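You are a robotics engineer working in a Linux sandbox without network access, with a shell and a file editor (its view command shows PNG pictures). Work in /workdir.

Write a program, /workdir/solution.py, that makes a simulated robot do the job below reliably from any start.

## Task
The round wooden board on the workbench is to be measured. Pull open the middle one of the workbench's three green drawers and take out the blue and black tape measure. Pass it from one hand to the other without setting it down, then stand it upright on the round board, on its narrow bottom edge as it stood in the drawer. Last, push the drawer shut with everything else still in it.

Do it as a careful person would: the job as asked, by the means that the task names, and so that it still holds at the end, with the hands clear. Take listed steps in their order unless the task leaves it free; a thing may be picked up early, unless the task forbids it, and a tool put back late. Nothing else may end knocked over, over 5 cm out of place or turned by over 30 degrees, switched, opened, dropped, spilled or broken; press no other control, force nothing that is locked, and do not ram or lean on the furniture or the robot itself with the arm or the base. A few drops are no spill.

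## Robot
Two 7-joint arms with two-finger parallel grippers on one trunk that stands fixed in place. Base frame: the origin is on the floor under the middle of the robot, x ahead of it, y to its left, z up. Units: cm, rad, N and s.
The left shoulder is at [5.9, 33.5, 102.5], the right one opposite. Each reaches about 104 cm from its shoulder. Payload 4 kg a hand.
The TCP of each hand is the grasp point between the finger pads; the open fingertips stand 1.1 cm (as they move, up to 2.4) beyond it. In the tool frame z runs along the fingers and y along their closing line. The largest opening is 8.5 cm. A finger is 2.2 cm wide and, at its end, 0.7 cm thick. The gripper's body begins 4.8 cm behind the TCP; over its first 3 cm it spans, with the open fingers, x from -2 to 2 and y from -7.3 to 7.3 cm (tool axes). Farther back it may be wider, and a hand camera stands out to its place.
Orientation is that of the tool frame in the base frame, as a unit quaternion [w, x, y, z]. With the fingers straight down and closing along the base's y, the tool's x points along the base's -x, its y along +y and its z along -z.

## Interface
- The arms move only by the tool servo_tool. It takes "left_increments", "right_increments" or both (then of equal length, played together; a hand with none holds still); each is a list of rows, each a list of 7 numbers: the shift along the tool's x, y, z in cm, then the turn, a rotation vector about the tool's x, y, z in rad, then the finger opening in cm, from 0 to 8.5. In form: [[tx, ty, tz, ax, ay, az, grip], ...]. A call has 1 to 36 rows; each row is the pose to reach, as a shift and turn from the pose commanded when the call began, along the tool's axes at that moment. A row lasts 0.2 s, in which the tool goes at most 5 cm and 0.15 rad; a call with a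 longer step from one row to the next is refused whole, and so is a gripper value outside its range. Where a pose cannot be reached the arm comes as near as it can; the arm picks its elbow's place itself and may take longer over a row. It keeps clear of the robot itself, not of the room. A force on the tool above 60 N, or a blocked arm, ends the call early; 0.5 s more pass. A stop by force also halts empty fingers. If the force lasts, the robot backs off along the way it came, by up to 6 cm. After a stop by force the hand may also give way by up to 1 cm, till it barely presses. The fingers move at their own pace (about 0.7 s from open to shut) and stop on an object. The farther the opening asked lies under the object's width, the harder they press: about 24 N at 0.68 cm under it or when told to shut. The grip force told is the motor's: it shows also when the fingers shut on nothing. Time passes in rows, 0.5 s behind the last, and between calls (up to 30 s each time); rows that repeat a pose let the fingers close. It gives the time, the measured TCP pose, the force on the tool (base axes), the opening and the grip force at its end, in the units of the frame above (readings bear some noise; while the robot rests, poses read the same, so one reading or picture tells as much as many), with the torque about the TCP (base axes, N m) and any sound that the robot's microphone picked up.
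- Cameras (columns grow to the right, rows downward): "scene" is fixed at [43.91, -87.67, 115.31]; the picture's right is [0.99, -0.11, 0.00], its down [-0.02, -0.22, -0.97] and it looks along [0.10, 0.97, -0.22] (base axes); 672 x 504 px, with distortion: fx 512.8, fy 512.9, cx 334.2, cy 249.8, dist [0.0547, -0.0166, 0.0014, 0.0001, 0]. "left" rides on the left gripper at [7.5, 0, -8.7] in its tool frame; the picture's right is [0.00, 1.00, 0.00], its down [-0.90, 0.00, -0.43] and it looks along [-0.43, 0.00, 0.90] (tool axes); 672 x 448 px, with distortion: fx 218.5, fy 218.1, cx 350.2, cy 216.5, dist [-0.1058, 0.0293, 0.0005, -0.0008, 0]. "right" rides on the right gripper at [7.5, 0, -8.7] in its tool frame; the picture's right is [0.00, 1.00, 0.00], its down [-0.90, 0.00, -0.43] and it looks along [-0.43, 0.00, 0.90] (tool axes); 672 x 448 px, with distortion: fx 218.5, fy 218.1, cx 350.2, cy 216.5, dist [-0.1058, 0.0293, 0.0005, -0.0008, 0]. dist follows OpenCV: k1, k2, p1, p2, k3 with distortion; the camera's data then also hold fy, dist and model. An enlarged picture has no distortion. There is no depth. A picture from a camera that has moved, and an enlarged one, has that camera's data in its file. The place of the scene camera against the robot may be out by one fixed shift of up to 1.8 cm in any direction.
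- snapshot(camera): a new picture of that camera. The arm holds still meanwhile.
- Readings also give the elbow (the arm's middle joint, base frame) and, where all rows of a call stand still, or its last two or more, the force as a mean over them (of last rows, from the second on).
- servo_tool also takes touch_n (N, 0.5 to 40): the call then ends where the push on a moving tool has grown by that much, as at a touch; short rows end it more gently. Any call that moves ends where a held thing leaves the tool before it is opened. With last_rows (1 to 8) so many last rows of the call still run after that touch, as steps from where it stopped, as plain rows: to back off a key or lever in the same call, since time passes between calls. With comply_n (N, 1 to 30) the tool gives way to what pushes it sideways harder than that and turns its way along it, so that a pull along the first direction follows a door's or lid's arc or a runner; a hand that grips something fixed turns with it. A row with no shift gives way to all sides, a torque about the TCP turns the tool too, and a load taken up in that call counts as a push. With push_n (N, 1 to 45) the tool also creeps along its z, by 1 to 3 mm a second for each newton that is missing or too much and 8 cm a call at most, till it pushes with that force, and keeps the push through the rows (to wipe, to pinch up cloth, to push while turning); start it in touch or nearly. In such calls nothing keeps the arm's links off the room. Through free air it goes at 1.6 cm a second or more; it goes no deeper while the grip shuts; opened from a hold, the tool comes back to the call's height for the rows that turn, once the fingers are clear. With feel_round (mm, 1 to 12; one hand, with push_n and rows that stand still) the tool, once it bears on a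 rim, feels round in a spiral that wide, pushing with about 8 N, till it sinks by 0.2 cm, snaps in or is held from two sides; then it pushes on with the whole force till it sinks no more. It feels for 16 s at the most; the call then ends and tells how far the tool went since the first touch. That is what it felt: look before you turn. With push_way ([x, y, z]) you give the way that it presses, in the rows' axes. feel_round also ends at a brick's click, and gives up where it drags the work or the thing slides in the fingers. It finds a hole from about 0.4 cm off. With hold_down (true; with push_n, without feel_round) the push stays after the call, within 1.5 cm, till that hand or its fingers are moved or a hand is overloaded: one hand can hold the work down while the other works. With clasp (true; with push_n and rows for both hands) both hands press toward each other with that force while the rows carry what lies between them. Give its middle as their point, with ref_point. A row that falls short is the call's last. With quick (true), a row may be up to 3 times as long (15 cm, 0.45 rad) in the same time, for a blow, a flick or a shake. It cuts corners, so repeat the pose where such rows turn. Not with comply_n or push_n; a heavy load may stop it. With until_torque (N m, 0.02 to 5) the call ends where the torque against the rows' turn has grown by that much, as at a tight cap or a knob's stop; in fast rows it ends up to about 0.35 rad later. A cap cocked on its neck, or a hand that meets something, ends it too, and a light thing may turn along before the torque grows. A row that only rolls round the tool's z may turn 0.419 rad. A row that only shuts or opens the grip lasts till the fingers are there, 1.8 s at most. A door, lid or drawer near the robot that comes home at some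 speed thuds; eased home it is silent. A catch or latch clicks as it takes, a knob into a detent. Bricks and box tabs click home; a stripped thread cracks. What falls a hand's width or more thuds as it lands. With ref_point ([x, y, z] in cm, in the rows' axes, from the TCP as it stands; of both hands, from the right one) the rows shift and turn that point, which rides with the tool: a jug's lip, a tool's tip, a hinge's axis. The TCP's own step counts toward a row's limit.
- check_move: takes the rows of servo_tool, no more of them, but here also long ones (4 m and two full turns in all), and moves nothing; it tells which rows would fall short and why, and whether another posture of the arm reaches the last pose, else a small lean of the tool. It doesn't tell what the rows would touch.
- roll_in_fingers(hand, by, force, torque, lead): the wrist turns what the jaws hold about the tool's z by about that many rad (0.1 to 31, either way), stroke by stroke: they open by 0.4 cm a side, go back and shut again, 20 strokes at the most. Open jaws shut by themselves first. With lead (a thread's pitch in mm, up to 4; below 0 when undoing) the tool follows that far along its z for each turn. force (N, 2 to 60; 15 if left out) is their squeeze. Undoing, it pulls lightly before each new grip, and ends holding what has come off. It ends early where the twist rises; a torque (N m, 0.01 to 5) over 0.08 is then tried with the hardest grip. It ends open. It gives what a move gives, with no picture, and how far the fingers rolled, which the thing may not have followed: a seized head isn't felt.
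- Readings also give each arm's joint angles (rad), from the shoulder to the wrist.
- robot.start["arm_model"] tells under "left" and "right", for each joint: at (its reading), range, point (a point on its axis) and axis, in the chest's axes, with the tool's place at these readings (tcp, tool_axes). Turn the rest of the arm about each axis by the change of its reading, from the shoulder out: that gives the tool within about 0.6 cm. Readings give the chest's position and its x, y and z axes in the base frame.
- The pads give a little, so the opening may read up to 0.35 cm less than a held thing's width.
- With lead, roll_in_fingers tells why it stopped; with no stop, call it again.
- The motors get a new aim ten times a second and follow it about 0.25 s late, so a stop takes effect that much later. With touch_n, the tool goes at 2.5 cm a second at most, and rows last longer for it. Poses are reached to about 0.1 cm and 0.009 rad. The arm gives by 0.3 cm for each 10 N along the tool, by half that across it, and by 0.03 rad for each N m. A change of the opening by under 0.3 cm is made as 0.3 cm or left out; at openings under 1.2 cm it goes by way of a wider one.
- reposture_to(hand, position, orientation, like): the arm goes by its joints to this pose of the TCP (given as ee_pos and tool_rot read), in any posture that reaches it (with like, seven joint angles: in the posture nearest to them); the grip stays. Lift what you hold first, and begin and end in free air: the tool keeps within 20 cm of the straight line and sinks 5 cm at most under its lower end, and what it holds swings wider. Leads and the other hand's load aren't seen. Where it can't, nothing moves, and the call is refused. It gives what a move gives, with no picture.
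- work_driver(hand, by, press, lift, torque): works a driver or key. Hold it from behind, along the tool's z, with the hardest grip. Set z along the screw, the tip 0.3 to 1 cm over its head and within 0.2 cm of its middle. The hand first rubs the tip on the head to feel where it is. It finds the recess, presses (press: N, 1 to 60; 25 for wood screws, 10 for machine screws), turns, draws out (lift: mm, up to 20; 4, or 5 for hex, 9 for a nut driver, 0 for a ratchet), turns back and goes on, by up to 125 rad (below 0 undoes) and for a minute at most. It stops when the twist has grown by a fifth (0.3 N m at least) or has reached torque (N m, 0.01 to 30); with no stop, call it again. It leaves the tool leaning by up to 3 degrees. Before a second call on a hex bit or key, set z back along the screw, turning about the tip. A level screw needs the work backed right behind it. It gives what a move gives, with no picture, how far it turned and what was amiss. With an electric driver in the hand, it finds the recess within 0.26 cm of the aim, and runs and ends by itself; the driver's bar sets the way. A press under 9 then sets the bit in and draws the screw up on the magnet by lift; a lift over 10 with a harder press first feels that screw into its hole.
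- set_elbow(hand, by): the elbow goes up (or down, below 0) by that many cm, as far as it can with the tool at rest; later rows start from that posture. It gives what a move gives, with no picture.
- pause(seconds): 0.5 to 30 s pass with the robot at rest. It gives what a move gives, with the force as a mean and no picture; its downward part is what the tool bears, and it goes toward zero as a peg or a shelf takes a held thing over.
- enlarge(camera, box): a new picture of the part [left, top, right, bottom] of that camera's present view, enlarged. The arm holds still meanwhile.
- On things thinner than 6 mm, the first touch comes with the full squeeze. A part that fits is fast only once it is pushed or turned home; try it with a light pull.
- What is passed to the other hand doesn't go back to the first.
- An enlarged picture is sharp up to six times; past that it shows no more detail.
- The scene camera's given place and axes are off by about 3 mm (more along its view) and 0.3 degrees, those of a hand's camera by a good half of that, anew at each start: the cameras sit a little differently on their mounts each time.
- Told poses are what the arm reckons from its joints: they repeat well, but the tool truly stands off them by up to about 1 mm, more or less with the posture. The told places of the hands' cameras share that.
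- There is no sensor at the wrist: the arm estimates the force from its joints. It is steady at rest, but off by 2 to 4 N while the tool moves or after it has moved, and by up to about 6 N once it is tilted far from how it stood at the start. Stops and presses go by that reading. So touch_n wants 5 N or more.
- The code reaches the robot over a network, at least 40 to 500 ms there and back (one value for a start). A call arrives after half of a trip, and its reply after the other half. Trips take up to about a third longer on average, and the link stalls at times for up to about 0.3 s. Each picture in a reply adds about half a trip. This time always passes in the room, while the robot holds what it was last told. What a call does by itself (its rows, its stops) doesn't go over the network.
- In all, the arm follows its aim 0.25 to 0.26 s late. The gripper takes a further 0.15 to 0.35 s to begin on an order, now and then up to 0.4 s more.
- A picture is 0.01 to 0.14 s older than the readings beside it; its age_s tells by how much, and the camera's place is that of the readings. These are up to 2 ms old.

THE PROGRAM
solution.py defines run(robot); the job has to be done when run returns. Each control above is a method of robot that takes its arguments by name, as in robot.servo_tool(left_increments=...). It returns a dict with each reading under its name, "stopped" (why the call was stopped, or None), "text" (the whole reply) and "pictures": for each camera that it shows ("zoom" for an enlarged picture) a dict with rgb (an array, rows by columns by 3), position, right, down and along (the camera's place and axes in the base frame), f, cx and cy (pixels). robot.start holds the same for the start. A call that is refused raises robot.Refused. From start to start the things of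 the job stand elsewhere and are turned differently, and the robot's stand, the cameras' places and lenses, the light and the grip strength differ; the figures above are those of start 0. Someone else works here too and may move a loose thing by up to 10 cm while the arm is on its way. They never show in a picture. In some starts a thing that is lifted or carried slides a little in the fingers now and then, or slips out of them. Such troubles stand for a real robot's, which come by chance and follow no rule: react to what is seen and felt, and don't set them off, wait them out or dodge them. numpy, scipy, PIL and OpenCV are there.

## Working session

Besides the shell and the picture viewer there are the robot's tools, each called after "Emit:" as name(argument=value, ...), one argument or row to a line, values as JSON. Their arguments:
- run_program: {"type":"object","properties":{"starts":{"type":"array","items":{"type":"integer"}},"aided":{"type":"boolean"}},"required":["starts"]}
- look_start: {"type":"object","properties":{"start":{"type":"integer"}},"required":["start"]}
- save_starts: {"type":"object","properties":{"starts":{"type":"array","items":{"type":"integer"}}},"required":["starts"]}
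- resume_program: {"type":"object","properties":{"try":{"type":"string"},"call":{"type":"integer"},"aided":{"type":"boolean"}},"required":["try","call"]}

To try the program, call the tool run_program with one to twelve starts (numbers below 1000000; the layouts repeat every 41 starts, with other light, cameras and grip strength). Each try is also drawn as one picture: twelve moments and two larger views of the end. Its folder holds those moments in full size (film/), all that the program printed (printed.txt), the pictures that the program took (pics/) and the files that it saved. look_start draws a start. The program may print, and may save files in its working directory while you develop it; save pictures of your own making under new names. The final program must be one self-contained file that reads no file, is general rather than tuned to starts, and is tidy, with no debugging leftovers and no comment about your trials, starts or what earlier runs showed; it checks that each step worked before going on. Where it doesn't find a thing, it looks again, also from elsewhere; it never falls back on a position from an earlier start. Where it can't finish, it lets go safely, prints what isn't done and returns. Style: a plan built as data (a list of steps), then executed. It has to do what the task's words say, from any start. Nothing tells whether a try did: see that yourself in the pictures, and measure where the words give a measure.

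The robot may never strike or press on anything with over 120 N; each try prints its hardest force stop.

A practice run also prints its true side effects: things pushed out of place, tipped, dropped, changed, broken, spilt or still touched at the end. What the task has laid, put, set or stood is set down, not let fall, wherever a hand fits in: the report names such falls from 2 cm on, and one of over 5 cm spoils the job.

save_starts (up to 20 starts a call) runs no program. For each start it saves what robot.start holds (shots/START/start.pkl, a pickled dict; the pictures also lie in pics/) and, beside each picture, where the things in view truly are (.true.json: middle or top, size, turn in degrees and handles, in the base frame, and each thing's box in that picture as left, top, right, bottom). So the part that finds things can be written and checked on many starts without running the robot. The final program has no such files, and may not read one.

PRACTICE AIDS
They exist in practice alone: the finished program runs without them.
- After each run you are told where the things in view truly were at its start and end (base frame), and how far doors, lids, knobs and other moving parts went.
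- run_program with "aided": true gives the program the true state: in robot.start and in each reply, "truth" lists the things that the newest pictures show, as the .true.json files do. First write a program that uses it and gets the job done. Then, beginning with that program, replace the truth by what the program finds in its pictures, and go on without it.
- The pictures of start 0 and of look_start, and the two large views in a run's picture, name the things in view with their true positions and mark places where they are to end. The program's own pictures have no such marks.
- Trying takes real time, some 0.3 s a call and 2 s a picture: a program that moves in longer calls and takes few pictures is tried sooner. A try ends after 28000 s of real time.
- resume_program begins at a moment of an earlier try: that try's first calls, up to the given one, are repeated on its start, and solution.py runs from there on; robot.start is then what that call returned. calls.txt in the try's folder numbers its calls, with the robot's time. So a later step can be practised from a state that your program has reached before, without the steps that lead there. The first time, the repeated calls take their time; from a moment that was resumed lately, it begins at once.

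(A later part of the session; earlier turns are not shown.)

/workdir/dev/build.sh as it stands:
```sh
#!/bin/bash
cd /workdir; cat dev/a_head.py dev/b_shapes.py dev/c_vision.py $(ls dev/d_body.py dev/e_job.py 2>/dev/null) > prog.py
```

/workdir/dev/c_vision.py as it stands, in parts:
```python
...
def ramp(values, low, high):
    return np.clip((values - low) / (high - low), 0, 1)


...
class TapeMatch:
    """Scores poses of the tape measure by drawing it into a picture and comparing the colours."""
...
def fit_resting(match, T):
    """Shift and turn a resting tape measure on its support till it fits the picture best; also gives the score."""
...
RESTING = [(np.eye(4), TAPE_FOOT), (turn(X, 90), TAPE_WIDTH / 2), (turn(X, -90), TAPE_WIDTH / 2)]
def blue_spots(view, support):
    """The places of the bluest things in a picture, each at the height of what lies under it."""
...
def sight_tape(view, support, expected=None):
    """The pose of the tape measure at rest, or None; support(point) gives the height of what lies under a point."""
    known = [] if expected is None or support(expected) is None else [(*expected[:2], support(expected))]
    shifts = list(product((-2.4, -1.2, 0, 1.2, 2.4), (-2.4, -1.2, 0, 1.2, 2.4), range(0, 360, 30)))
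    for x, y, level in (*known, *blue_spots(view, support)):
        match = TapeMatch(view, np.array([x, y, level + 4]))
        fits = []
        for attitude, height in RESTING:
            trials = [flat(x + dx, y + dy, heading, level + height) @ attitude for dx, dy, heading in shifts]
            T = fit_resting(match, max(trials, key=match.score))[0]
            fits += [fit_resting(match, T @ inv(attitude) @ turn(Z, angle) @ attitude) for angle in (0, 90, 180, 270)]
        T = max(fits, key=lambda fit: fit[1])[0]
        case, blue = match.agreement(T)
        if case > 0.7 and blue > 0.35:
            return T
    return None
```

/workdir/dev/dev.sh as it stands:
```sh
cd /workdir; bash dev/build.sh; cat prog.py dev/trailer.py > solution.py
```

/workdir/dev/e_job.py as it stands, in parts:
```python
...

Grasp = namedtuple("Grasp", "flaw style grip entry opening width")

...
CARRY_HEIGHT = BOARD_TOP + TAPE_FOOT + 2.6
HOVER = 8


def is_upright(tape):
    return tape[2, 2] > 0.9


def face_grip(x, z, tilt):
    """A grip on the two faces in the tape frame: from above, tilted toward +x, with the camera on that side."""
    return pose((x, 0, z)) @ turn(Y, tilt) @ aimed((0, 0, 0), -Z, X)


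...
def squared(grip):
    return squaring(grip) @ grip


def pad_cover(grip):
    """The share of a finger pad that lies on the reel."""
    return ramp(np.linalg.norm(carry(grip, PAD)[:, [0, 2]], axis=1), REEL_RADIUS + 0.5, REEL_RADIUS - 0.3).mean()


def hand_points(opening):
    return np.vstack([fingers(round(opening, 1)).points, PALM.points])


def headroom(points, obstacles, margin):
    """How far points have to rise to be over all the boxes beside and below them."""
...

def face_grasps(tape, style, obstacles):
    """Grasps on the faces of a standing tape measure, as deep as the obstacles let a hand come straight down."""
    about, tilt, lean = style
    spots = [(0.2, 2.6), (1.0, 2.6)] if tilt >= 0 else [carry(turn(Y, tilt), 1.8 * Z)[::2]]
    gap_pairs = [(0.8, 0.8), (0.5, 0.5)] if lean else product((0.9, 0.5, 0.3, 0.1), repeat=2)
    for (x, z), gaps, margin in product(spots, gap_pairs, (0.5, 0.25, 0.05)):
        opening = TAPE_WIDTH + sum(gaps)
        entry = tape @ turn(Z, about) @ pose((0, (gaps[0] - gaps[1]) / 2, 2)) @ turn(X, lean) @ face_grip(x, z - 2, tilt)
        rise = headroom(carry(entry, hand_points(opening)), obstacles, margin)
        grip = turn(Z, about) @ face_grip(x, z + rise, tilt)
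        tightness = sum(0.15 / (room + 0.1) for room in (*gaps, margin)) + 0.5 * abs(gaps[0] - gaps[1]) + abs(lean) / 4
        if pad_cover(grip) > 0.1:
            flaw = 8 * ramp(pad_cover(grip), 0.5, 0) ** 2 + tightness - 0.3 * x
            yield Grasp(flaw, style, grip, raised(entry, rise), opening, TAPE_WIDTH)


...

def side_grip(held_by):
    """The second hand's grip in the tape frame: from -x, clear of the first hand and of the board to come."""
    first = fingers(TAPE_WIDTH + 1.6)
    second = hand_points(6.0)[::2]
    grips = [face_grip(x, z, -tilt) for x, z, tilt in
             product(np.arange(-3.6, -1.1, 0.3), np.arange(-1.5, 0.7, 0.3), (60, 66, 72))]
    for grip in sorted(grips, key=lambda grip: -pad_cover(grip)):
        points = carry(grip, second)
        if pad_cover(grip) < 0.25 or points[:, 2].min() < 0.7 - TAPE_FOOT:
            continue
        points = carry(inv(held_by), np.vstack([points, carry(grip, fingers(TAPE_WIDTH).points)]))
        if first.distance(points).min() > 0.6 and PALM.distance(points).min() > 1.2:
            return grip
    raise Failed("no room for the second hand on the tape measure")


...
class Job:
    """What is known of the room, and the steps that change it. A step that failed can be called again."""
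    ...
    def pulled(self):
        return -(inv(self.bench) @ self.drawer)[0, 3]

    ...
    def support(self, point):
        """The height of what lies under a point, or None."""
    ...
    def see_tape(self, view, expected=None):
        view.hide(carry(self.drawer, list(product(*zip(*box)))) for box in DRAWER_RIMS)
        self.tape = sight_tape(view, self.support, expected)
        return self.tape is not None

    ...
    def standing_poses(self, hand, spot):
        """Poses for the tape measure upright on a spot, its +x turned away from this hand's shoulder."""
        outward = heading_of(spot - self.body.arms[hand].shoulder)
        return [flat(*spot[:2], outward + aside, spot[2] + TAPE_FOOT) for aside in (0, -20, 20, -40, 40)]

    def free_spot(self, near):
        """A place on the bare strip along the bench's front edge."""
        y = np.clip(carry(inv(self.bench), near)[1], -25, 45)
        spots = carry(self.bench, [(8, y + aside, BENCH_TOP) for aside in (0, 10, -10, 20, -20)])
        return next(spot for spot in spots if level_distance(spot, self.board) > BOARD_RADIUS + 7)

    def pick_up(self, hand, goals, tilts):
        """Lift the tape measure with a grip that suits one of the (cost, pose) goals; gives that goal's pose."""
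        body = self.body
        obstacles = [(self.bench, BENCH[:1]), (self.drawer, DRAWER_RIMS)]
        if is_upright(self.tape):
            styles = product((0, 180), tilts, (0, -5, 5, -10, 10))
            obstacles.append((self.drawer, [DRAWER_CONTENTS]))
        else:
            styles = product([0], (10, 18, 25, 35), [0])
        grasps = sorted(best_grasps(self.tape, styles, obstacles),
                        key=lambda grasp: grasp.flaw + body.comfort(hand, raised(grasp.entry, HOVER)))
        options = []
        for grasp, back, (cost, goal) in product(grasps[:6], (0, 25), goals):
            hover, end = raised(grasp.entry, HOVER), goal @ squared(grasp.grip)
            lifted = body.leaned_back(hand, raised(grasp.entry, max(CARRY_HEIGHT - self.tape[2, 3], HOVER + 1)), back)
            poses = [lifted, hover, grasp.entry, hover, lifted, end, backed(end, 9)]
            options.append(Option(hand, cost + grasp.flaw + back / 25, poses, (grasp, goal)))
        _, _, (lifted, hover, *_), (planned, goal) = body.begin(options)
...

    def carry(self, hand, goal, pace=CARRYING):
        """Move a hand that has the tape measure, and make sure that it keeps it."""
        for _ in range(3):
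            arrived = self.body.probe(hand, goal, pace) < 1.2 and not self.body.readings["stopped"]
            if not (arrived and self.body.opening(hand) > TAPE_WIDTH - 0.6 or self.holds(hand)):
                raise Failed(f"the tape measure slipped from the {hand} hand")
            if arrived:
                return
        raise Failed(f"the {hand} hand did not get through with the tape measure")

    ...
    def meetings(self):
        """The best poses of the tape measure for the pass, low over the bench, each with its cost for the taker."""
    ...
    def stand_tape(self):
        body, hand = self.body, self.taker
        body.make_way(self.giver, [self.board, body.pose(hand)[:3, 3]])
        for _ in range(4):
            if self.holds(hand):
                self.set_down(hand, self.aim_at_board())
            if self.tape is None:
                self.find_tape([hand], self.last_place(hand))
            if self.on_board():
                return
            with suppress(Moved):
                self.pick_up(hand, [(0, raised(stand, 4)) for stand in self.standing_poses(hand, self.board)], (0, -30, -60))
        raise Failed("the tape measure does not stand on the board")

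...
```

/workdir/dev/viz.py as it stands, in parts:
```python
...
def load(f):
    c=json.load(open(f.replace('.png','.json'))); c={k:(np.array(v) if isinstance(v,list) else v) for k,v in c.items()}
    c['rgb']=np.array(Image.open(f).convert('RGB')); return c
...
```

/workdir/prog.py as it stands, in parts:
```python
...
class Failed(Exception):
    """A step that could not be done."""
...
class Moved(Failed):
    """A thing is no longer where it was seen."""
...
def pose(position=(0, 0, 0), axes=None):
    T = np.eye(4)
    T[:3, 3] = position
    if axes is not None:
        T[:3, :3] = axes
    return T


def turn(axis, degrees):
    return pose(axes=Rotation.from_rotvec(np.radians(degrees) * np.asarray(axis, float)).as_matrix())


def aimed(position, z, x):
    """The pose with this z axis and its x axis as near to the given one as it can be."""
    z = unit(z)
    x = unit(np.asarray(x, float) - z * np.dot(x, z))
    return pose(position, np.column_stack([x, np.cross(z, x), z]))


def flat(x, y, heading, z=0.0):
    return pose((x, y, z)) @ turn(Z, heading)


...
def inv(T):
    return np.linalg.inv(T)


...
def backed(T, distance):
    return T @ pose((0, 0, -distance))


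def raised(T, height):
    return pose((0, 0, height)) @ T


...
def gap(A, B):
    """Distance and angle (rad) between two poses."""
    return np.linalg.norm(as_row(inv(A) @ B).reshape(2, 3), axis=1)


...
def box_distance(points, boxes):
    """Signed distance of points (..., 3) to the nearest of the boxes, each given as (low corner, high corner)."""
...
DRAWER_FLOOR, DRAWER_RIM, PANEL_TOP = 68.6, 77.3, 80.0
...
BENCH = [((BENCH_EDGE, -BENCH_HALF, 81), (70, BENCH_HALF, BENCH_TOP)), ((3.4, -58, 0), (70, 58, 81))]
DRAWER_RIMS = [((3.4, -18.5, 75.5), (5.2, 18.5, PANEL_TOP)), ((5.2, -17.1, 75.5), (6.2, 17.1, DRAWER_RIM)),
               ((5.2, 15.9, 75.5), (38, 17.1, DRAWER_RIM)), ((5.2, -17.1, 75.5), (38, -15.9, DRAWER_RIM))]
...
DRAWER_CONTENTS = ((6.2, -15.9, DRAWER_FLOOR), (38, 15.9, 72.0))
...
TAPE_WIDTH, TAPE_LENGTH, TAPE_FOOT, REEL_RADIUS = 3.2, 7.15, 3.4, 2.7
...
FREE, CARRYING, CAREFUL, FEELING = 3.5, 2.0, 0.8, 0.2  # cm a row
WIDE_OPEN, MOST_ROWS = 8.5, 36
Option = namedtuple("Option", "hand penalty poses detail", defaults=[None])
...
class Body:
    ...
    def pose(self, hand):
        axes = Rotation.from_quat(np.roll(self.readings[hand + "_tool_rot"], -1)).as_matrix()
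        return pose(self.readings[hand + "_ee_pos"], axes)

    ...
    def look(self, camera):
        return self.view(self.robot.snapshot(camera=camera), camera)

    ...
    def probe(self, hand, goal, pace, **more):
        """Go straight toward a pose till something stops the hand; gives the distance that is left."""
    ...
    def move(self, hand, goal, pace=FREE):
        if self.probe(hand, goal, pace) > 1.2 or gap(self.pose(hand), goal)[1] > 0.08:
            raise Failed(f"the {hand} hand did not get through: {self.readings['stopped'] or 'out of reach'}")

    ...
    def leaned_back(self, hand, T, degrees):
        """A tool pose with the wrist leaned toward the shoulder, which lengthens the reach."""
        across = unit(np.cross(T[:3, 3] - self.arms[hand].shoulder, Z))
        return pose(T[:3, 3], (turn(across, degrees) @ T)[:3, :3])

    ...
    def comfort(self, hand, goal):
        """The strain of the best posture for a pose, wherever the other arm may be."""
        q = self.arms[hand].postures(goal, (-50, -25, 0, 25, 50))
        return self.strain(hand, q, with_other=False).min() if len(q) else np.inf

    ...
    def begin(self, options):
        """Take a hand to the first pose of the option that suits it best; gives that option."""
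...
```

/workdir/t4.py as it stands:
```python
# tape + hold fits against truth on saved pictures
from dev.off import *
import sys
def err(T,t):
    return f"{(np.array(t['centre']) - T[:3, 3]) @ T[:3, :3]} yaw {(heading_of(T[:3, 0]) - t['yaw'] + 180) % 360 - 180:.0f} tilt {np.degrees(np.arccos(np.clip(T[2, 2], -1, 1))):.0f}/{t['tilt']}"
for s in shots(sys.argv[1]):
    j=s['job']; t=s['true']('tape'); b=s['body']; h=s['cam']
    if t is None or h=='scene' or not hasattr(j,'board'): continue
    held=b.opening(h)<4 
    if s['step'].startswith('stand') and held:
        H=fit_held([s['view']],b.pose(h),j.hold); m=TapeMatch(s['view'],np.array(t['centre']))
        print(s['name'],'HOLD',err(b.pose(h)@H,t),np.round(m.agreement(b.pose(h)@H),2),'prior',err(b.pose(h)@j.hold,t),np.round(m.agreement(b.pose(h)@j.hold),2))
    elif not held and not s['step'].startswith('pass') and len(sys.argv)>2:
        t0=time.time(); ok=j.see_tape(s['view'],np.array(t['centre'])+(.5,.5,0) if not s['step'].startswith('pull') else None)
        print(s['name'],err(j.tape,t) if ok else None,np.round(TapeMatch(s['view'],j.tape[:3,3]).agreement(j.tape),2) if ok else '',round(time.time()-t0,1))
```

```bash
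cd /workdir && python3 - <<'E'
p='dev/c_vision.py'; s=open(p).read()
a=s.index('    shifts = list(product((-2.4'); b=s.index('        T = max(fits')
s=s[:a]+'''    shifts = list(product(np.linspace(-2.4, 2.4, 7), repeat=2))
    for x, y, level in (*known, *blue_spots(view, support)):
        match = TapeMatch(view, np.array([x, y, level + 4]))
        fits = []
        for attitude, height in RESTING:
            trials = [max((flat(x + dx, y + dy, heading, level + height) @ attitude for dx, dy in shifts), key=match.score)
                      for heading in range(0, 360, 20)]
            fits += [fit_resting(match, T) for T in sorted(trials, key=match.score)[-5:]]
'''+s[b:]
s=s.replace("if case > 0.7 and blue > 0.35:","if case > 0.74 and blue > 0.3:")
open(p,'w').write(s)

p='dev/e_job.py'; s=open(p).read()
s=s.replace('"flaw style grip entry opening width"','"flaw hover entry opening width"')
a=s.index('def face_grasps'); b=s.index('def side_grip')
s=s[:a]+'''def face_grasp(tape, about, tilt, lean, obstacles):
    """The best grasp on the faces of a standing tape measure for a hand that comes straight down; None if there is none."""
    spots = [(0.2, 2.6), (1.0, 2.6)] if tilt >= 0 else [carry(turn(Y, tilt), 1.8 * Z)[::2]]
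    gap_pairs = [(0.8, 0.8), (0.5, 0.5)] if lean else product((0.9, 0.5, 0.3, 0.1), repeat=2)
    grasps = []
    for (x, z), gaps, margin in product(spots, gap_pairs, (0.5, 0.25, 0.05)):
        opening = TAPE_WIDTH + sum(gaps)
        entry = tape @ turn(Z, about) @ pose((0, (gaps[0] - gaps[1]) / 2, 2)) @ turn(X, lean) @ face_grip(x, z - 2, tilt)
        rise = headroom(carry(entry, hand_points(opening)), obstacles, margin)
        cover = pad_cover(face_grip(x, z + rise, tilt))
        tightness = sum(0.15 / (room + 0.1) for room in (*gaps, margin)) + 0.5 * abs(gaps[0] - gaps[1]) + abs(lean) / 4
        if cover > 0.1:
            flaw = 8 * ramp(cover, 0.5, 0) ** 2 + tightness - 0.3 * x
            grasps.append(Grasp(flaw, raised(entry, rise + HOVER), raised(entry, rise), opening, TAPE_WIDTH))
    return min(grasps, key=lambda grasp: grasp.flaw, default=None)


def edge_grasp(tape, tilt, obstacles):
    """A grasp on the front and the back of a lying tape measure, which leaves its bottom edge free; or None."""
    up = np.sign(tape[2, 1])
    entry = tape @ pose((0.12, 0.6 * up, -1.0)) @ turn(X, up * tilt) @ aimed((0, 0, 0), -up * Y, Z)
    rise = headroom(carry(entry, hand_points(WIDE_OPEN)), obstacles, 0.2)
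    grasp = Grasp(rise + abs(tilt - 25) / 20, raised(entry, rise + HOVER), raised(entry, rise), WIDE_OPEN, TAPE_LENGTH)
    return grasp if rise < 1.6 else None


def sliding_grasps(tape, shift, obstacles):
    """Grasps on the front and the back of a standing tape measure, by which it can be slid along on its support."""
    for about, tilt, aside in product((90, -90), (0, -11, 11, -22, 22), (0, -0.5, 0.5)):
        entry = tape @ pose((0.12, aside, 0)) @ turn(Y, tilt) @ turn(Z, about) @ face_grip(0, 1.5, 0)
        swept = carry(np.array([backed(T, back) for T in (entry, shift @ entry) for back in range(13)]), hand_points(WIDE_OPEN))
        room = min(box_distance(carry(inv(frame), swept), boxes).min() for frame, boxes in obstacles)
        if room > 0.1:
            yield Grasp(0.5 / room + abs(tilt) / 15 + abs(aside), backed(entry, 12), entry, WIDE_OPEN, TAPE_LENGTH - 0.1)


'''+s[b:]
a=s.index('    def pick_up'); b=s.index('    def carry')
s=s[:a]+'''    def walls(self):
        return [(self.bench, BENCH[:1]), (self.drawer, DRAWER_RIMS)]

    def lifting_grasps(self, tilts):
        if is_upright(self.tape):
            obstacles = [*self.walls(), (self.drawer, [DRAWER_CONTENTS])]
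            found = [face_grasp(self.tape, *style, obstacles) for style in product((0, 180), tilts, (0, -5, 5, -10, 10))]
        else:
            found = [edge_grasp(self.tape, tilt, self.walls()) for tilt in (10, 18, 25, 35)]
        return [grasp for grasp in found if grasp]

    def grip_tape(self, hand, find_grasps, ways_on):
        """Close a hand on the tape measure, after a last look at it from close by.

        ways_on(grasp, lifted) gives the options that may follow a grasp. Gives the grasp, a pose in free air over it
        and the detail of the chosen option.
        """
        body, expected, options = self.body, self.tape, []
        grasps = sorted(find_grasps(), key=lambda grasp: grasp.flaw + body.comfort(hand, grasp.hover))
        for grasp, back in product(grasps[:6], (0, 25)):
            rise = max(CARRY_HEIGHT - expected[2, 3] - (grasp.hover - grasp.entry)[2, 3], 1)
            lifted = body.leaned_back(hand, raised(grasp.hover, rise), back)
            options += [Option(hand, cost + grasp.flaw + back / 25, [lifted, grasp.hover, grasp.entry, *poses], detail)
                        for cost, poses, detail in ways_on(grasp, lifted)]
        _, _, (lifted, hover, planned, *_), detail = body.begin(options)
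        body.orders[hand] = WIDE_OPEN
        body.move(hand, hover)
        seen = self.see_tape(body.look(hand), expected[:3, 3])
        grasps = [grasp for grasp in (find_grasps() if seen else []) if np.all(gap(grasp.entry, planned) < (2.5, 0.35))]
        if not grasps or is_upright(self.tape) != is_upright(expected):
            body.move(hand, lifted)
            raise Moved("the tape measure is not where it was seen")
        grasp = min(grasps, key=lambda grasp: grasp.flaw + 8 * gap(grasp.entry, planned)[1])
        body.orders[hand] = grasp.opening
        body.move(hand, grasp.hover, CAREFUL)
        body.move(hand, pose((grasp.hover + grasp.entry)[:3, 3] / 2, grasp.entry[:3, :3]), CAREFUL)
        tape, self.tape = self.tape, None
        if body.probe(hand, grasp.entry, 0.3, touch_n=8) > 0.5 or abs(body.grip(hand, 0) - grasp.width) > 0.6:
            body.grip(hand, grasp.opening)
            body.move(hand, grasp.hover, CAREFUL)
            body.move(hand, lifted)
            raise Failed("the fingers missed the tape measure")
        self.hold = centred(inv(grasp.entry) @ tape)
        return grasp, lifted, detail

    def pick_up(self, hand, goals, tilts=()):
        """Lift the tape measure with a grip that suits one of the (cost, pose) goals; gives that goal's pose."""
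        def ways_on(grasp, lifted):
            grip = squared(inv(centred(inv(grasp.entry) @ self.tape)))
            return [(cost, [grasp.hover, lifted, goal @ grip, backed(goal @ grip, 9)], goal) for cost, goal in goals]

        grasp, lifted, goal = self.grip_tape(hand, lambda: self.lifting_grasps(tilts), ways_on)
        self.carry(hand, grasp.hover, CAREFUL)
        self.carry(hand, lifted)
        return goal

    def make_room(self, hand):
        """Slide the standing tape measure off the drawer's walls where a finger has no room; tells whether it did."""
        body = self.body
        x, y, z = carry(inv(self.drawer), self.tape[:3, 3])
        way = np.clip((x, y), (11.5, -11.5), (self.pulled() - 8, 11.5)) - (x, y)
        flaw = min((grasp.flaw for grasp in self.lifting_grasps(GIVING_TILTS)), default=np.inf)
        if z > PANEL_TOP or np.linalg.norm(way) < 0.8 or flaw + self.tries[hand] < 3:
            return False
        shift = pose(self.drawer[:3, :2] @ way)
        try:
            grasp, lifted, _ = self.grip_tape(hand, lambda: sliding_grasps(self.tape, shift, self.walls()),
                                              lambda grasp, _: [(0, [shift @ grasp.entry, shift @ grasp.hover], None)])
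        except Blocked:
            return False
        body.probe(hand, shift @ grasp.entry, 0.2, touch_n=12)
        self.tape = body.pose(hand) @ self.hold
        body.grip(hand, WIDE_OPEN)
        body.move(hand, backed(body.pose(hand), 12), CAREFUL)
        self.see_tape(body.look(hand), self.tape[:3, 3])
        body.move(hand, lifted)
        return True

'''+s[b:]
s=s.replace('''def pad_cover''','''def centred(hold):
    """How the tape measure sits in the tool frame once the closing fingers have set it straight between them."""
    axis = hold[:3, np.abs(hold[1, :3]).argmax()]
    straighten = Rotation.from_rotvec(np.cross(axis, Y * np.sign(axis[1]))).as_matrix()
    return pose(hold[:3, 3] * (1, 0, 1), straighten @ hold[:3, :3])


def pad_cover''')
s=s.replace("HOVER = 8\n","HOVER = 8\nGIVING_TILTS, STANDING_TILTS = (0, 15, 30), (0, -30, -60)\n")
s=s.replace('''                if is_upright(self.tape):
                    self.meeting = self.pick_up(self.giver, self.meetings(), (0, 15, 30))
                    return
                spot = self.free_spot(self.tape[:3, 3])
                self.pick_up(self.giver, [(0, raised(stand, 4)) for stand in self.standing_poses(self.giver, spot)], ())
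''','''                if not is_upright(self.tape):
                    stands = self.standing_poses(self.giver, self.free_spot(self.tape[:3, 3]))
                    self.pick_up(self.giver, [(0, raised(stand, 4)) for stand in stands])
                elif not self.make_room(self.giver):
                    self.meeting = self.pick_up(self.giver, self.meetings(), GIVING_TILTS)
                    return
''')
s=s.replace("(0, -30, -60))\n        raise","STANDING_TILTS)\n        raise")
open(p,'w').write(s)
E
bash dev/dev.sh; cat > t3.py <<'E'
from dev.off import *
import re
T={int(k):v for k,v in json.load(open('dev/tapes.json')).items()}
T.update({0:(9.9,12.8,178),1:(14.3,10.1,60),2:(12.7,9.1,-2),3:(13.6,8.4,-169),4:(10.4,12.5,-155),5:(11.6,12.2,160),6:(10.4,11.5,-176),7:(10.6,9.7,-17),8:(16.5,4.9,91),9:(13,8.8,-177),10:(15.2,8.3,-89),11:(10.4,12.1,118),12:(16.1,-7.3,93),13:(12.4,9.3,130),14:(10,12.1,68),16:(10.9,7.6,172),17:(13.5,11.9,138),18:(11.2,12.2,-100),19:(12,9.9,90),26:(15.9,-2.9,-92)})
for f in sorted(glob.glob('runs/01[4-9]*/log.txt')):
    m=re.search(r'see_tape \[ *(\S+) +(\S+) +72. *\] (\S+)',open(f).read())
    n=int(f.split('start')[1].split('/')[0])%41
    if m and n not in T or m and n==15: T[n]=tuple(map(float,m.groups()))
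json.dump(T,open('dev/tapes.json','w'))
j=Job.__new__(Job); j.bench=np.eye(4)
for n in sorted(T):
    out=[]
    for s in (22.3,28):
        j.drawer=pose((-s,0,0)); j.tape=j.drawer@flat(*T[n],72); t0=time.time()
        x,y=T[n][:2]; way=np.clip((x,y),(11.5,-11.5),(s-8,11.5))-(x,y)
        out+=[round(min([g.flaw for g in j.lifting_grasps(GIVING_TILTS)],default=99),1),round(min([g.flaw for g in sliding_grasps(j.tape,pose((*way,0)),j.walls())],default=99),1)]
    print(n,T[n],np.array(out),round(time.time()-t0,1))
E
python3 t3.py; python3 t4.py '013_start55' 1;  python3 t4.py '014_start21' 1
```

```text
0 (9.9, 12.8, 178) [ 2.6 99.   2.6 99. ] 0.9
1 (14.3, 10.1, 60) [0.3 1.6 0.3 1.6] 0.9
2 (12.7, 9.1, -2) [0.3 5.3 0.3 1.1] 1.0
3 (13.6, 8.4, -169) [ 0.3 99.   0.3  1.1] 0.9
4 (10.4, 12.5, -155) [ 1.9 99.   1.9 99. ] 0.9
5 (11.6, 12.2, 160) [ 1.6 99.   1.1  2.1] 0.9
6 (10.4, 11.5, -176) [ 0.9 99.   0.9 99. ] 1.0
7 (10.6, 9.7, -17) [ 0.3 99.   0.3  5.1] 0.9
8 (16.5, 4.9, 91) [1.  0.4 0.3 0.2] 0.9
9 (13, 8.8, -177) [ 0.3 99.   0.3  1.1] 0.9
10 (15.2, 8.3, -89) [0.3 1.1 0.3 1. ] 0.9
11 (10.4, 12.1, 118) [ 0.4 99.   0.4 99. ] 0.7
12 (16.1, -7.3, 93) [0.4 0.4 0.3 0.4] 0.9
13 (12.4, 9.3, 130) [0.3 1.1 0.3 1.1] 0.9
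14 (10, 12.1, 68) [ 3.4 99.   3.4 99. ] 0.8
15 (11.48, 11.14, 119.0) [0.3 2.9 0.3 2.9] 0.9
16 (10.9, 7.6, 172) [ 0.3 99.   0.3  4.8] 0.9
17 (13.5, 11.9, 138) [0.6 6.2 0.3 2.9] 0.9
18 (11.2, 12.2, -100) [ 0.8 99.   0.8 99. ] 0.9
19 (12, 9.9, 90) [0.3 1.4 0.3 1.4] 0.9
20 (13.92, 7.51, -19.0) [0.3 1.  0.3 1. ] 0.9
21 (10.04, 11.77, -62.0) [ 0.6 99.   0.6 99. ] 0.9
22 (13.3, 13.91, 171.0) [99.  99.  99.   2.8] 0.9
23 (12.37, 7.89, 28.0) [0.3 1.5 0.3 1.3] 0.9
24 (13.43, 12.14, 159.0) [ 1.8 99.   1.   1.6] 0.8
25 (14.5, 11.26, 132.0) [0.4 3.  0.3 2.4] 0.8
26 (15.9, -2.9, -92) [0.3 0.3 0.3 0.2] 0.8
27 (11.27, 11.67, -172.0) [ 1.2 99.   1.2  2.5] 0.8
28 (16.09, 13.08, -168.0) [99.  99.  99.   1.8] 0.8
013_start55/024_left [ 0.15  0.08 -0.1 ] yaw -1 tilt 0/1 [0.95 0.53] 1.1
013_start55/028_left [-0.14 -0.02 -0.1 ] yaw 0 tilt 0/1 [0.9  0.62] 1.1
013_start55/056_right HOLD [ 0.04  0.03 -0.32] yaw 0 tilt 0/3 [0.98 0.58] prior [-0.    0.03 -0.33] yaw 0 tilt 0/3 [0.97 0.58]
013_start55/064_right [-0.29 -0.11 -0.1 ] yaw 1 tilt 0/1 [0.97 0.45] 1.1
014_start21/020_right [ 0.18  0.17 -0.1 ] yaw 1 tilt 0/1 [0.85 0.7 ] 1.1
014_start21/026_left [ 0.13 -0.06 -0.1 ] yaw -2 tilt 0/1 [0.88 0.64] 1.2
014_start21/056_right HOLD [-0.16 -0.05  0.04] yaw 0 tilt 2/1 [0.96 0.49] prior [ 0.12 -0.05 -0.08] yaw 0 tilt 0/1 [0.93 0.45]
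014_start21/068_right [ 0.02  0.15 -0.1 ] yaw 0 tilt 0/1 [0.96 0.46] 1.2
```

```bash
cd /workdir && cat > t3.py <<'E'
from dev.off import *
j=Job.__new__(Job); j.bench=np.eye(4)
P=hand_points(8.5)[::2]
def room(tape,shift,tilts,asides,zs,twists=(0,)):
    best=(-9,)
    for about, tilt, aside,z,tw in product((90, -90), tilts, asides,zs,twists):
        entry = tape @ pose((0.12, aside, 0)) @ turn(Y, tilt) @ turn(Z, about+tw) @ face_grip(0, z, 0)
        swept = carry(np.array([backed(T, back) for T in (entry, shift @ entry) for back in range(0,13,2)]), P)
        r = min(box_distance(carry(inv(frame), swept), boxes).min() for frame, boxes in j.walls())
        best=max(best,(round(r,2),about,tilt,aside,z,tw))
    return best
for s in (22.3,28):
  for t in [(16.09,13.36,-168),(13.3,13.9,169),(10,14.2,0),(11.5,14.2,0),(13,14.2,0),(15,14.2,0),(17,14.2,0),(19,14.2,0),(8,5,90),(8,11,90)]:
    j.drawer=pose((-s,0,0)); tape=j.drawer@flat(*t,72)
    x,y=t[:2]; way=np.clip((x,y),(11.5,-11.5),(s-8,11.5))-(x,y); w2=np.clip((x,y),(10,-11.5),(99,11.5))-(x,y)
    print(s,t,*[room(tape,pose((*w,0)),(0,-4,4,-8,8,-13,13,-20,20),(0,-.6,.6),(1.5,2.0)) for w in (way,w2)])
E
python3 t3.py | sed 's/np.float64//g'
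```

```text
22.3 (16.09, 13.36, -168) ((0.08), -90, 8, 0.6, 2.0, 0) ((0.9), 90, 13, 0.6, 2.0, 0)
22.3 (13.3, 13.9, 169) ((0.22), 90, -8, 0.6, 2.0, 0) ((0.22), 90, -8, 0.6, 2.0, 0)
22.3 (10, 14.2, 0) ((-0.71), 90, 8, 0.6, 2.0, 0) ((-0.26), 90, 20, 0, 1.5, 0)
22.3 (11.5, 14.2, 0) ((0.35), 90, 13, -0.6, 2.0, 0) ((0.35), 90, 13, -0.6, 2.0, 0)
22.3 (13, 14.2, 0) ((0.75), 90, 4, -0.6, 2.0, 0) ((0.75), 90, 4, -0.6, 2.0, 0)
22.3 (15, 14.2, 0) ((0.64), 90, -4, -0.6, 2.0, 0) ((0.74), 90, -4, -0.6, 2.0, 0)
22.3 (17, 14.2, 0) ((-0.27), 90, -8, 0, 1.5, 0) ((0.35), 90, -13, -0.6, 2.0, 0)
22.3 (19, 14.2, 0) ((-0.88), 90, -20, 0.6, 2.0, 0) ((-0.39), -90, -20, 0, 1.5, 0)
22.3 (8, 5, 90) ((0.85), 90, 0, -0.6, 2.0, 0) ((0.85), 90, 0, -0.6, 2.0, 0)
22.3 (8, 11, 90) ((0.34), 90, -20, -0.6, 2.0, 0) ((0.34), 90, -20, -0.6, 2.0, 0)
28 (16.09, 13.36, -168) ((0.9), 90, 13, 0.6, 2.0, 0) ((0.9), 90, 13, 0.6, 2.0, 0)
28 (13.3, 13.9, 169) ((0.64), -90, -20, 0.6, 2.0, 0) ((0.64), -90, -20, 0.6, 2.0, 0)
28 (10, 14.2, 0) ((-0.26), 90, 20, 0, 1.5, 0) ((-0.26), 90, 20, 0, 1.5, 0)
28 (11.5, 14.2, 0) ((0.35), 90, 20, -0.6, 2.0, 0) ((0.35), 90, 20, -0.6, 2.0, 0)
28 (13, 14.2, 0) ((0.75), 90, 4, -0.6, 2.0, 0) ((0.75), 90, 4, -0.6, 2.0, 0)
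28 (15, 14.2, 0) ((0.75), 90, 4, -0.6, 2.0, 0) ((0.75), 90, 4, -0.6, 2.0, 0)
28 (17, 14.2, 0) ((0.75), 90, 4, -0.6, 2.0, 0) ((0.75), 90, 4, -0.6, 2.0, 0)
28 (19, 14.2, 0) ((0.75), 90, 4, -0.6, 2.0, 0) ((0.75), 90, 4, -0.6, 2.0, 0)
28 (8, 5, 90) ((0.85), 90, 0, -0.6, 2.0, 0) ((0.85), 90, 0, -0.6, 2.0, 0)
28 (8, 11, 90) ((0.34), 90, -20, -0.6, 2.0, 0) ((0.34), 90, -20, -0.6, 2.0, 0)
```

```bash
cd /workdir; ls; wc -l dev/*.py; cat dev/a_head.py dev/b_shapes.py
```

```text
dev
m.png
mont.py
pics
prog.py
runs
shots
solution.py
start0
summ.py
t.py
t2.py
t3.py
t4.py
  192 dev/a_head.py
   79 dev/b_shapes.py
   36 dev/base.py
   35 dev/bot.py
  322 dev/c_vision.py
  185 dev/d_body.py
   74 dev/e1.py
   22 dev/e2.py
  585 dev/e_job.py
   19 dev/kin.py
   68 dev/mock.py
   33 dev/off.py
  115 dev/trailer.py
   37 dev/viz.py
 1802 total
"""Take the tape measure from the middle drawer, pass it to the other hand, stand it on the round board, shut the drawer.

Lengths are in cm. The bench frame has its origin on the floor under the shut middle drawer's handle, x into the
bench and y along it to the left. The tape frame has its origin in the middle of the reel, x toward the blade's hook,
y across the case and z up.
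"""
from collections import namedtuple
from contextlib import suppress
from functools import lru_cache
from itertools import product

import cv2
import numpy as np
from scipy.ndimage import map_coordinates
from scipy.optimize import minimize
from scipy.spatial import ConvexHull
from scipy.spatial.distance import cdist
from scipy.spatial.transform import Rotation

HANDS = ("left", "right")
OTHER = {"left": "right", "right": "left"}
X, Y, Z = np.eye(3)


class Failed(Exception):
    """A step that could not be done."""


class Blocked(Failed):
    """There is no clear way for an arm."""


class Moved(Failed):
    """A thing is no longer where it was seen."""


# ---------------------------------------------------------------- poses (4 x 4 matrices)

def unit(v):
    v = np.asarray(v, float)
    return v / np.linalg.norm(v, axis=-1, keepdims=True)


def pose(position=(0, 0, 0), axes=None):
    T = np.eye(4)
    T[:3, 3] = position
    if axes is not None:
        T[:3, :3] = axes
    return T


def turn(axis, degrees):
    return pose(axes=Rotation.from_rotvec(np.radians(degrees) * np.asarray(axis, float)).as_matrix())


def aimed(position, z, x):
    """The pose with this z axis and its x axis as near to the given one as it can be."""
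    z = unit(z)
    x = unit(np.asarray(x, float) - z * np.dot(x, z))
    return pose(position, np.column_stack([x, np.cross(z, x), z]))


def flat(x, y, heading, z=0.0):
    return pose((x, y, z)) @ turn(Z, heading)


def heading_of(v):
    return float(np.degrees(np.arctan2(v[1], v[0])))


def inv(T):
    return np.linalg.inv(T)


def carry(T, points):
    return np.asarray(points, float) @ np.swapaxes(T[..., :3, :3], -1, -2) + (
        T[:3, 3] if T.ndim == 2 else T[..., None, :3, 3])


def backed(T, distance):
    return T @ pose((0, 0, -distance))


def raised(T, height):
    return pose((0, 0, height)) @ T


def as_row(T):
    """The shift and the rotation vector of one pose or of many."""
    return np.concatenate([T[..., :3, 3], Rotation.from_matrix(T[..., :3, :3]).as_rotvec()], -1)


def from_rows(rows):
    T = np.tile(np.eye(4), (len(rows), 1, 1))
    T[:, :3, 3], T[:, :3, :3] = rows[:, :3], Rotation.from_rotvec(rows[:, 3:]).as_matrix()
    return T


def gap(A, B):
    """Distance and angle (rad) between two poses."""
    return np.linalg.norm(as_row(inv(A) @ B).reshape(2, 3), axis=1)


def level_distance(a, b):
    return np.linalg.norm(np.subtract(a, b)[..., :2], axis=-1)


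def box_distance(points, boxes):
    """Signed distance of points (..., 3) to the nearest of the boxes, each given as (low corner, high corner)."""
    nearest = np.full(points.shape[:-1], np.inf)
    for low, high in boxes:
        d = np.maximum(np.subtract(low, points), points - high)
        nearest = np.minimum(nearest, np.linalg.norm(np.maximum(d, 0), axis=-1) + np.minimum(d.max(-1), 0))
    return nearest


# ---------------------------------------------------------------- the arms

ARM_BALLS = 11
HAND_BALLS = np.array([(0, 0, -10), (0, 4, -6), (0, -4, -6), (0, 3, -0.5), (0, -3, -0.5), (7, 0, -10.5), (5, 0, -15)])
BALL_RADII = np.array([5.2] * ARM_BALLS + [4.5, 3.5, 3.5, 3, 3, 3, 4.5])


class Arm:
    """The kinematics of one arm, worked out for many postures at once."""

    def __init__(self, start, hand):
        model = start["arm_model"][hand]
        chest = pose(start["chest position"], np.array(start["chest axes"]).T)
        self.low, self.high = np.array(model["range"]).T
        self.points = carry(chest, model["point"])
        self.axes = unit(np.array(model["axis"]) @ chest[:3, :3].T)
        self.tool = chest @ aimed(model["tcp"], model["tool_axes"][2], model["tool_axes"][0])
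        self.tool, self.points, self.axes = (a[0] for a in self.forward(-np.array([model["at"]])))
        self.signs = np.sign(self.axes.sum(1))
        self.shoulder = self.points[1]
        self.upper, self.fore = np.linalg.norm(self.points[[3, 5]] - self.points[[1, 3]], axis=1)
        self.hand = np.linalg.norm(self.tool[:3, 3] - self.points[5])

    def forward(self, q):
        """Tool poses, joint places and joint axes for the joint angles q (n, 7)."""
        T = np.tile(np.eye(4), (len(q), 1, 1))
        points, axes = np.empty((2, len(q), 7, 3))
        for i, (point, axis) in enumerate(zip(self.points, self.axes)):
            R = T[:, :3, :3]
            points[:, i], axes[:, i] = R @ point + T[:, :3, 3], R @ axis
            K = np.cross(np.eye(3), axis)
            angle = q[:, i, None, None]
            T[:, :3, :3] = R @ (np.eye(3) + np.sin(angle) * K + (1 - np.cos(angle)) * (K @ K))
            T[:, :3, 3] = points[:, i] - T[:, :3, :3] @ point
        return T @ self.tool, points, axes

    def approach(self, q, goals, rounds):
        """Move each posture toward its goal pose with the least joint motion; also gives the miss that is left (m, rad)."""
        for left in range(rounds, -1, -1):
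            T, points, axes = self.forward(q)
            D = goals[:, :3, :3] @ T[:, :3, :3].transpose(0, 2, 1)
            twist = np.column_stack([D[:, 2, 1] - D[:, 1, 2], D[:, 0, 2] - D[:, 2, 0], D[:, 1, 0] - D[:, 0, 1]]) / 2
            miss = np.hstack([(goals[:, :3, 3] - T[:, :3, 3]) / 100, twist])
            if not left:
                return q, np.linalg.norm(miss, axis=1)
            Jt = np.concatenate([np.cross(axes, T[:, None, :3, 3] - points) / 100, axes], 2)
            step = (Jt @ np.linalg.solve(Jt.transpose(0, 2, 1) @ Jt + 1e-4 * np.eye(6), miss[..., None]))[..., 0]
            q = q + step / np.maximum(1, np.abs(step).max(1, keepdims=True) / 0.5)

    def postures(self, goal, swivels=np.arange(-75, 76, 15)):
        """Postures that reach a pose with the elbow swung by these angles from its highest place, wrist either way."""
        line = goal[:3, 3] - goal[:3, 2] * self.hand - self.shoulder
        span = np.linalg.norm(line)
        if not abs(self.upper - self.fore) + 5 < span < self.upper + self.fore - 0.5:
            return np.empty((0, 7))
        lift = np.arccos((self.upper ** 2 + span ** 2 - self.fore ** 2) / (2 * self.upper * span))
        bend = np.arccos((span ** 2 - self.upper ** 2 - self.fore ** 2) / (2 * self.upper * self.fore))
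        base = Rotation.from_matrix(aimed((0, 0, 0), line, -Z)[:3, :3])
        upper = base * Rotation.from_euler("ZY", [(np.radians(s), -lift) for s in swivels])
        fore = upper * Rotation.from_euler("Y", bend)
        wrist = (fore.inv() * Rotation.from_matrix(goal[:3, :3] @ self.tool[:3, :3].T)).as_euler("ZYZ")
        arm = np.column_stack([upper.as_euler("ZYZ"), np.full(len(swivels), bend)])
        q = np.vstack([np.hstack([arm, wrist]), np.hstack([arm, wrist * (1, -1, 1) + (np.pi, 0, np.pi)])]) * self.signs
        q, miss = self.approach((q + np.pi) % (2 * np.pi) - np.pi, np.tile(goal, (len(q), 1, 1)), 4)
        return q[(miss < 2e-3) & (self.slack(q) > 0.05)]

    def slack(self, q):
        return np.minimum(q - self.low, self.high - q).min(-1)

    def balls(self, q):
        """The middles of balls that cover the arm and the hand."""
        T, points, _ = self.forward(q)
        shoulder, elbow, wrist, palm = points[:, 1], points[:, 3], points[:, 5], carry(T, [(0, 0, -17)])[:, 0]
        links = [np.linspace(shoulder, elbow, 6, axis=1)[:, 2:], np.linspace(elbow, wrist, 6, axis=1)[:, 1:],
                 np.linspace(wrist, palm, 3, axis=1)[:, 1:]]
        return np.concatenate([*links, carry(T, HAND_BALLS)], 1)


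# ---------------------------------------------------------------- shapes of the furniture, the hands and the tape measure

BENCH_TOP, BENCH_EDGE, BENCH_HALF = 85.0, 0.7, 65.0
HANDLE_HEIGHT, HANDLE_SPACING = 72.5, 37.2
DRAWER_FLOOR, DRAWER_RIM, PANEL_TOP = 68.6, 77.3, 80.0
BOARD_RADIUS, BOARD_TOP = 9.9, 87.0
BENCH = [((BENCH_EDGE, -BENCH_HALF, 81), (70, BENCH_HALF, BENCH_TOP)), ((3.4, -58, 0), (70, 58, 81))]
DRAWER_RIMS = [((3.4, -18.5, 75.5), (5.2, 18.5, PANEL_TOP)), ((5.2, -17.1, 75.5), (6.2, 17.1, DRAWER_RIM)),
               ((5.2, 15.9, 75.5), (38, 17.1, DRAWER_RIM)), ((5.2, -17.1, 75.5), (38, -15.9, DRAWER_RIM))]
DRAWER_BULK = ((-0.6, -18.5, 66), (38, 18.5, PANEL_TOP))
DRAWER_CONTENTS = ((6.2, -15.9, DRAWER_FLOOR), (38, 15.9, 72.0))
BENCH_CLUTTER = [((18, -BENCH_HALF, BENCH_TOP), (70, -33, 94)), ((24, 10, BENCH_TOP), (70, BENCH_HALF, 93)),
                 ((9, -33, BENCH_TOP), (52, 10, BOARD_TOP)), ((52, -BENCH_HALF, BENCH_TOP), (70, BENCH_HALF, 102))]
NEIGHBOURS = [((-90, 69, 0), (70, 130, 121)), ((-130, -170, 0), (70, -112, 190))]
TRUNK = [((-16, -45, 0), (16, 45, 74)), ((-9, -3, 74), (-3, 3, 175)),
         ((1.4, 29, 74), (10.4, 38, 98)), ((1.4, -38, 74), (10.4, -29, 98))]

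CAMERA = aimed((7.5, 0, -8.7), (-0.431, 0, 0.902), Y)
FINGERTIP = 2.3
TAPE_WIDTH, TAPE_LENGTH, TAPE_FOOT, REEL_RADIUS = 3.2, 7.15, 3.4, 2.7
TAPE_OUTLINE = [(-3.1, -3.4), (3.4, -3.4), (3.7, -3.1), (3.7, -0.8), (3.4, 0.8), (2.95, 2.0), (2.1, 2.8), (1.2, 3.2),
                (0, 3.3), (-1.1, 3.1), (-2.15, 2.5), (-2.95, 1.6), (-3.35, 0.3), (-3.45, -0.9), (-3.45, -3.0)]


def prism(outline, axis, low, high):
    """The corners of a convex outline drawn out along one axis."""
    return np.vstack([np.insert(np.array(outline, float), axis, end, axis=1) for end in (low, high)])


def rectangle(left, right, bottom, top):
    return [(left, bottom), (right, bottom), (right, top), (left, top)]


def circle(radius, corners):
    angles = np.arange(corners) * 2 * np.pi / corners
    return radius * np.column_stack([np.cos(angles), np.sin(angles)])


class Solid:
    """A body made of prisms, with points along all their edges."""

    def __init__(self, parts):
        self.parts = parts
        self.planes = [np.unique(ConvexHull(part).equations.round(5), axis=0) for part in parts]
        edges = []
        for part in parts:
            near, far = np.split(part, 2)
            edges += [*zip(near, far), *zip(near, np.roll(near, 1, 0)), *zip(far, np.roll(far, 1, 0))]
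        self.points = np.vstack([np.linspace(a, b, int(np.linalg.norm(b - a) / 0.45) + 1, endpoint=False)
                                 for a, b in edges])

    def distance(self, points):
        return np.min([(points @ planes[:, :3].T + planes[:, 3]).max(-1) for planes in self.planes], axis=0)


@lru_cache(maxsize=None)
def fingers(opening):
    """The two fingers with their links, in the tool frame."""
    y = opening / 2
    z = np.sqrt(5.75 ** 2 - (y - 0.57) ** 2) - 4.4
    knuckle = (6.2 + 0.17 * y, -6.9 - 0.45 * y)
    parts = [prism([(y, z + 1.05), (y + 0.65, z + 1.05), (y + 1.1, z + 0.3), (y + 1.1, z - 2.7), (y, z - 2.7)], 0, -1.15, 1.15),
             prism([(y, z - 2.7), (y + 1.15, z - 2.7), (y + 2.95, z - 3.7), (y + 3.2, z - 4.5), (y, z - 4.5)], 0, -1.55, 1.55),
             prism([(y, z - 4.5), (y + 3.2, z - 4.5), knuckle, (knuckle[0] - 0.4, -9.5), (0.8, -9.5), (0.8, -7.5)], 0, -1.95, 1.95)]
    return Solid(parts + [part * (1, -1, 1) for part in parts])


PALM = Solid([prism([(-2.2, -4.8), (2.2, -4.8), (4.0, -8), (3.7, -10.2), (-3.7, -10.2), (-4.0, -8)], 0, -1.5, 1.5),
              prism(circle(3.9, 10), 2, -22, -10.2),
              prism(rectangle(-5.3, -3.1, -12.1, -8.3), 1, -1.7, 1.7),
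              prism([(6.35, -9.4), (8.7, -8.4), (9.75, -10.6), (7.6, -11.6), (3.5, -12.8), (3.5, -11.4)], 1, -1.3, 1.3),
              prism(rectangle(3.3, 7.8, -16.6, -13.8), 1, -4.5, 4.5)])

CASE = prism(TAPE_OUTLINE, 1, -1.4, 1.4)
REELS = {side: prism(circle(REEL_RADIUS, 20), 1, 1.4 * side, 1.55 * side) for side in (-1, 1)}
BADGES = {-1: prism(rectangle(-2.0, 2.0, -1.2, 1.15), 1, -1.55, -1.56), 1: prism(rectangle(-1.1, 1.1, -2.1, 2.3), 1, 1.6, 1.65)}
BUTTON = prism([(1.45, 3.1), (1.6, 3.4), (2.05, 3.35), (2.9, 2.5), (2.85, 2.15)], 1, -0.65, 0.65)
```

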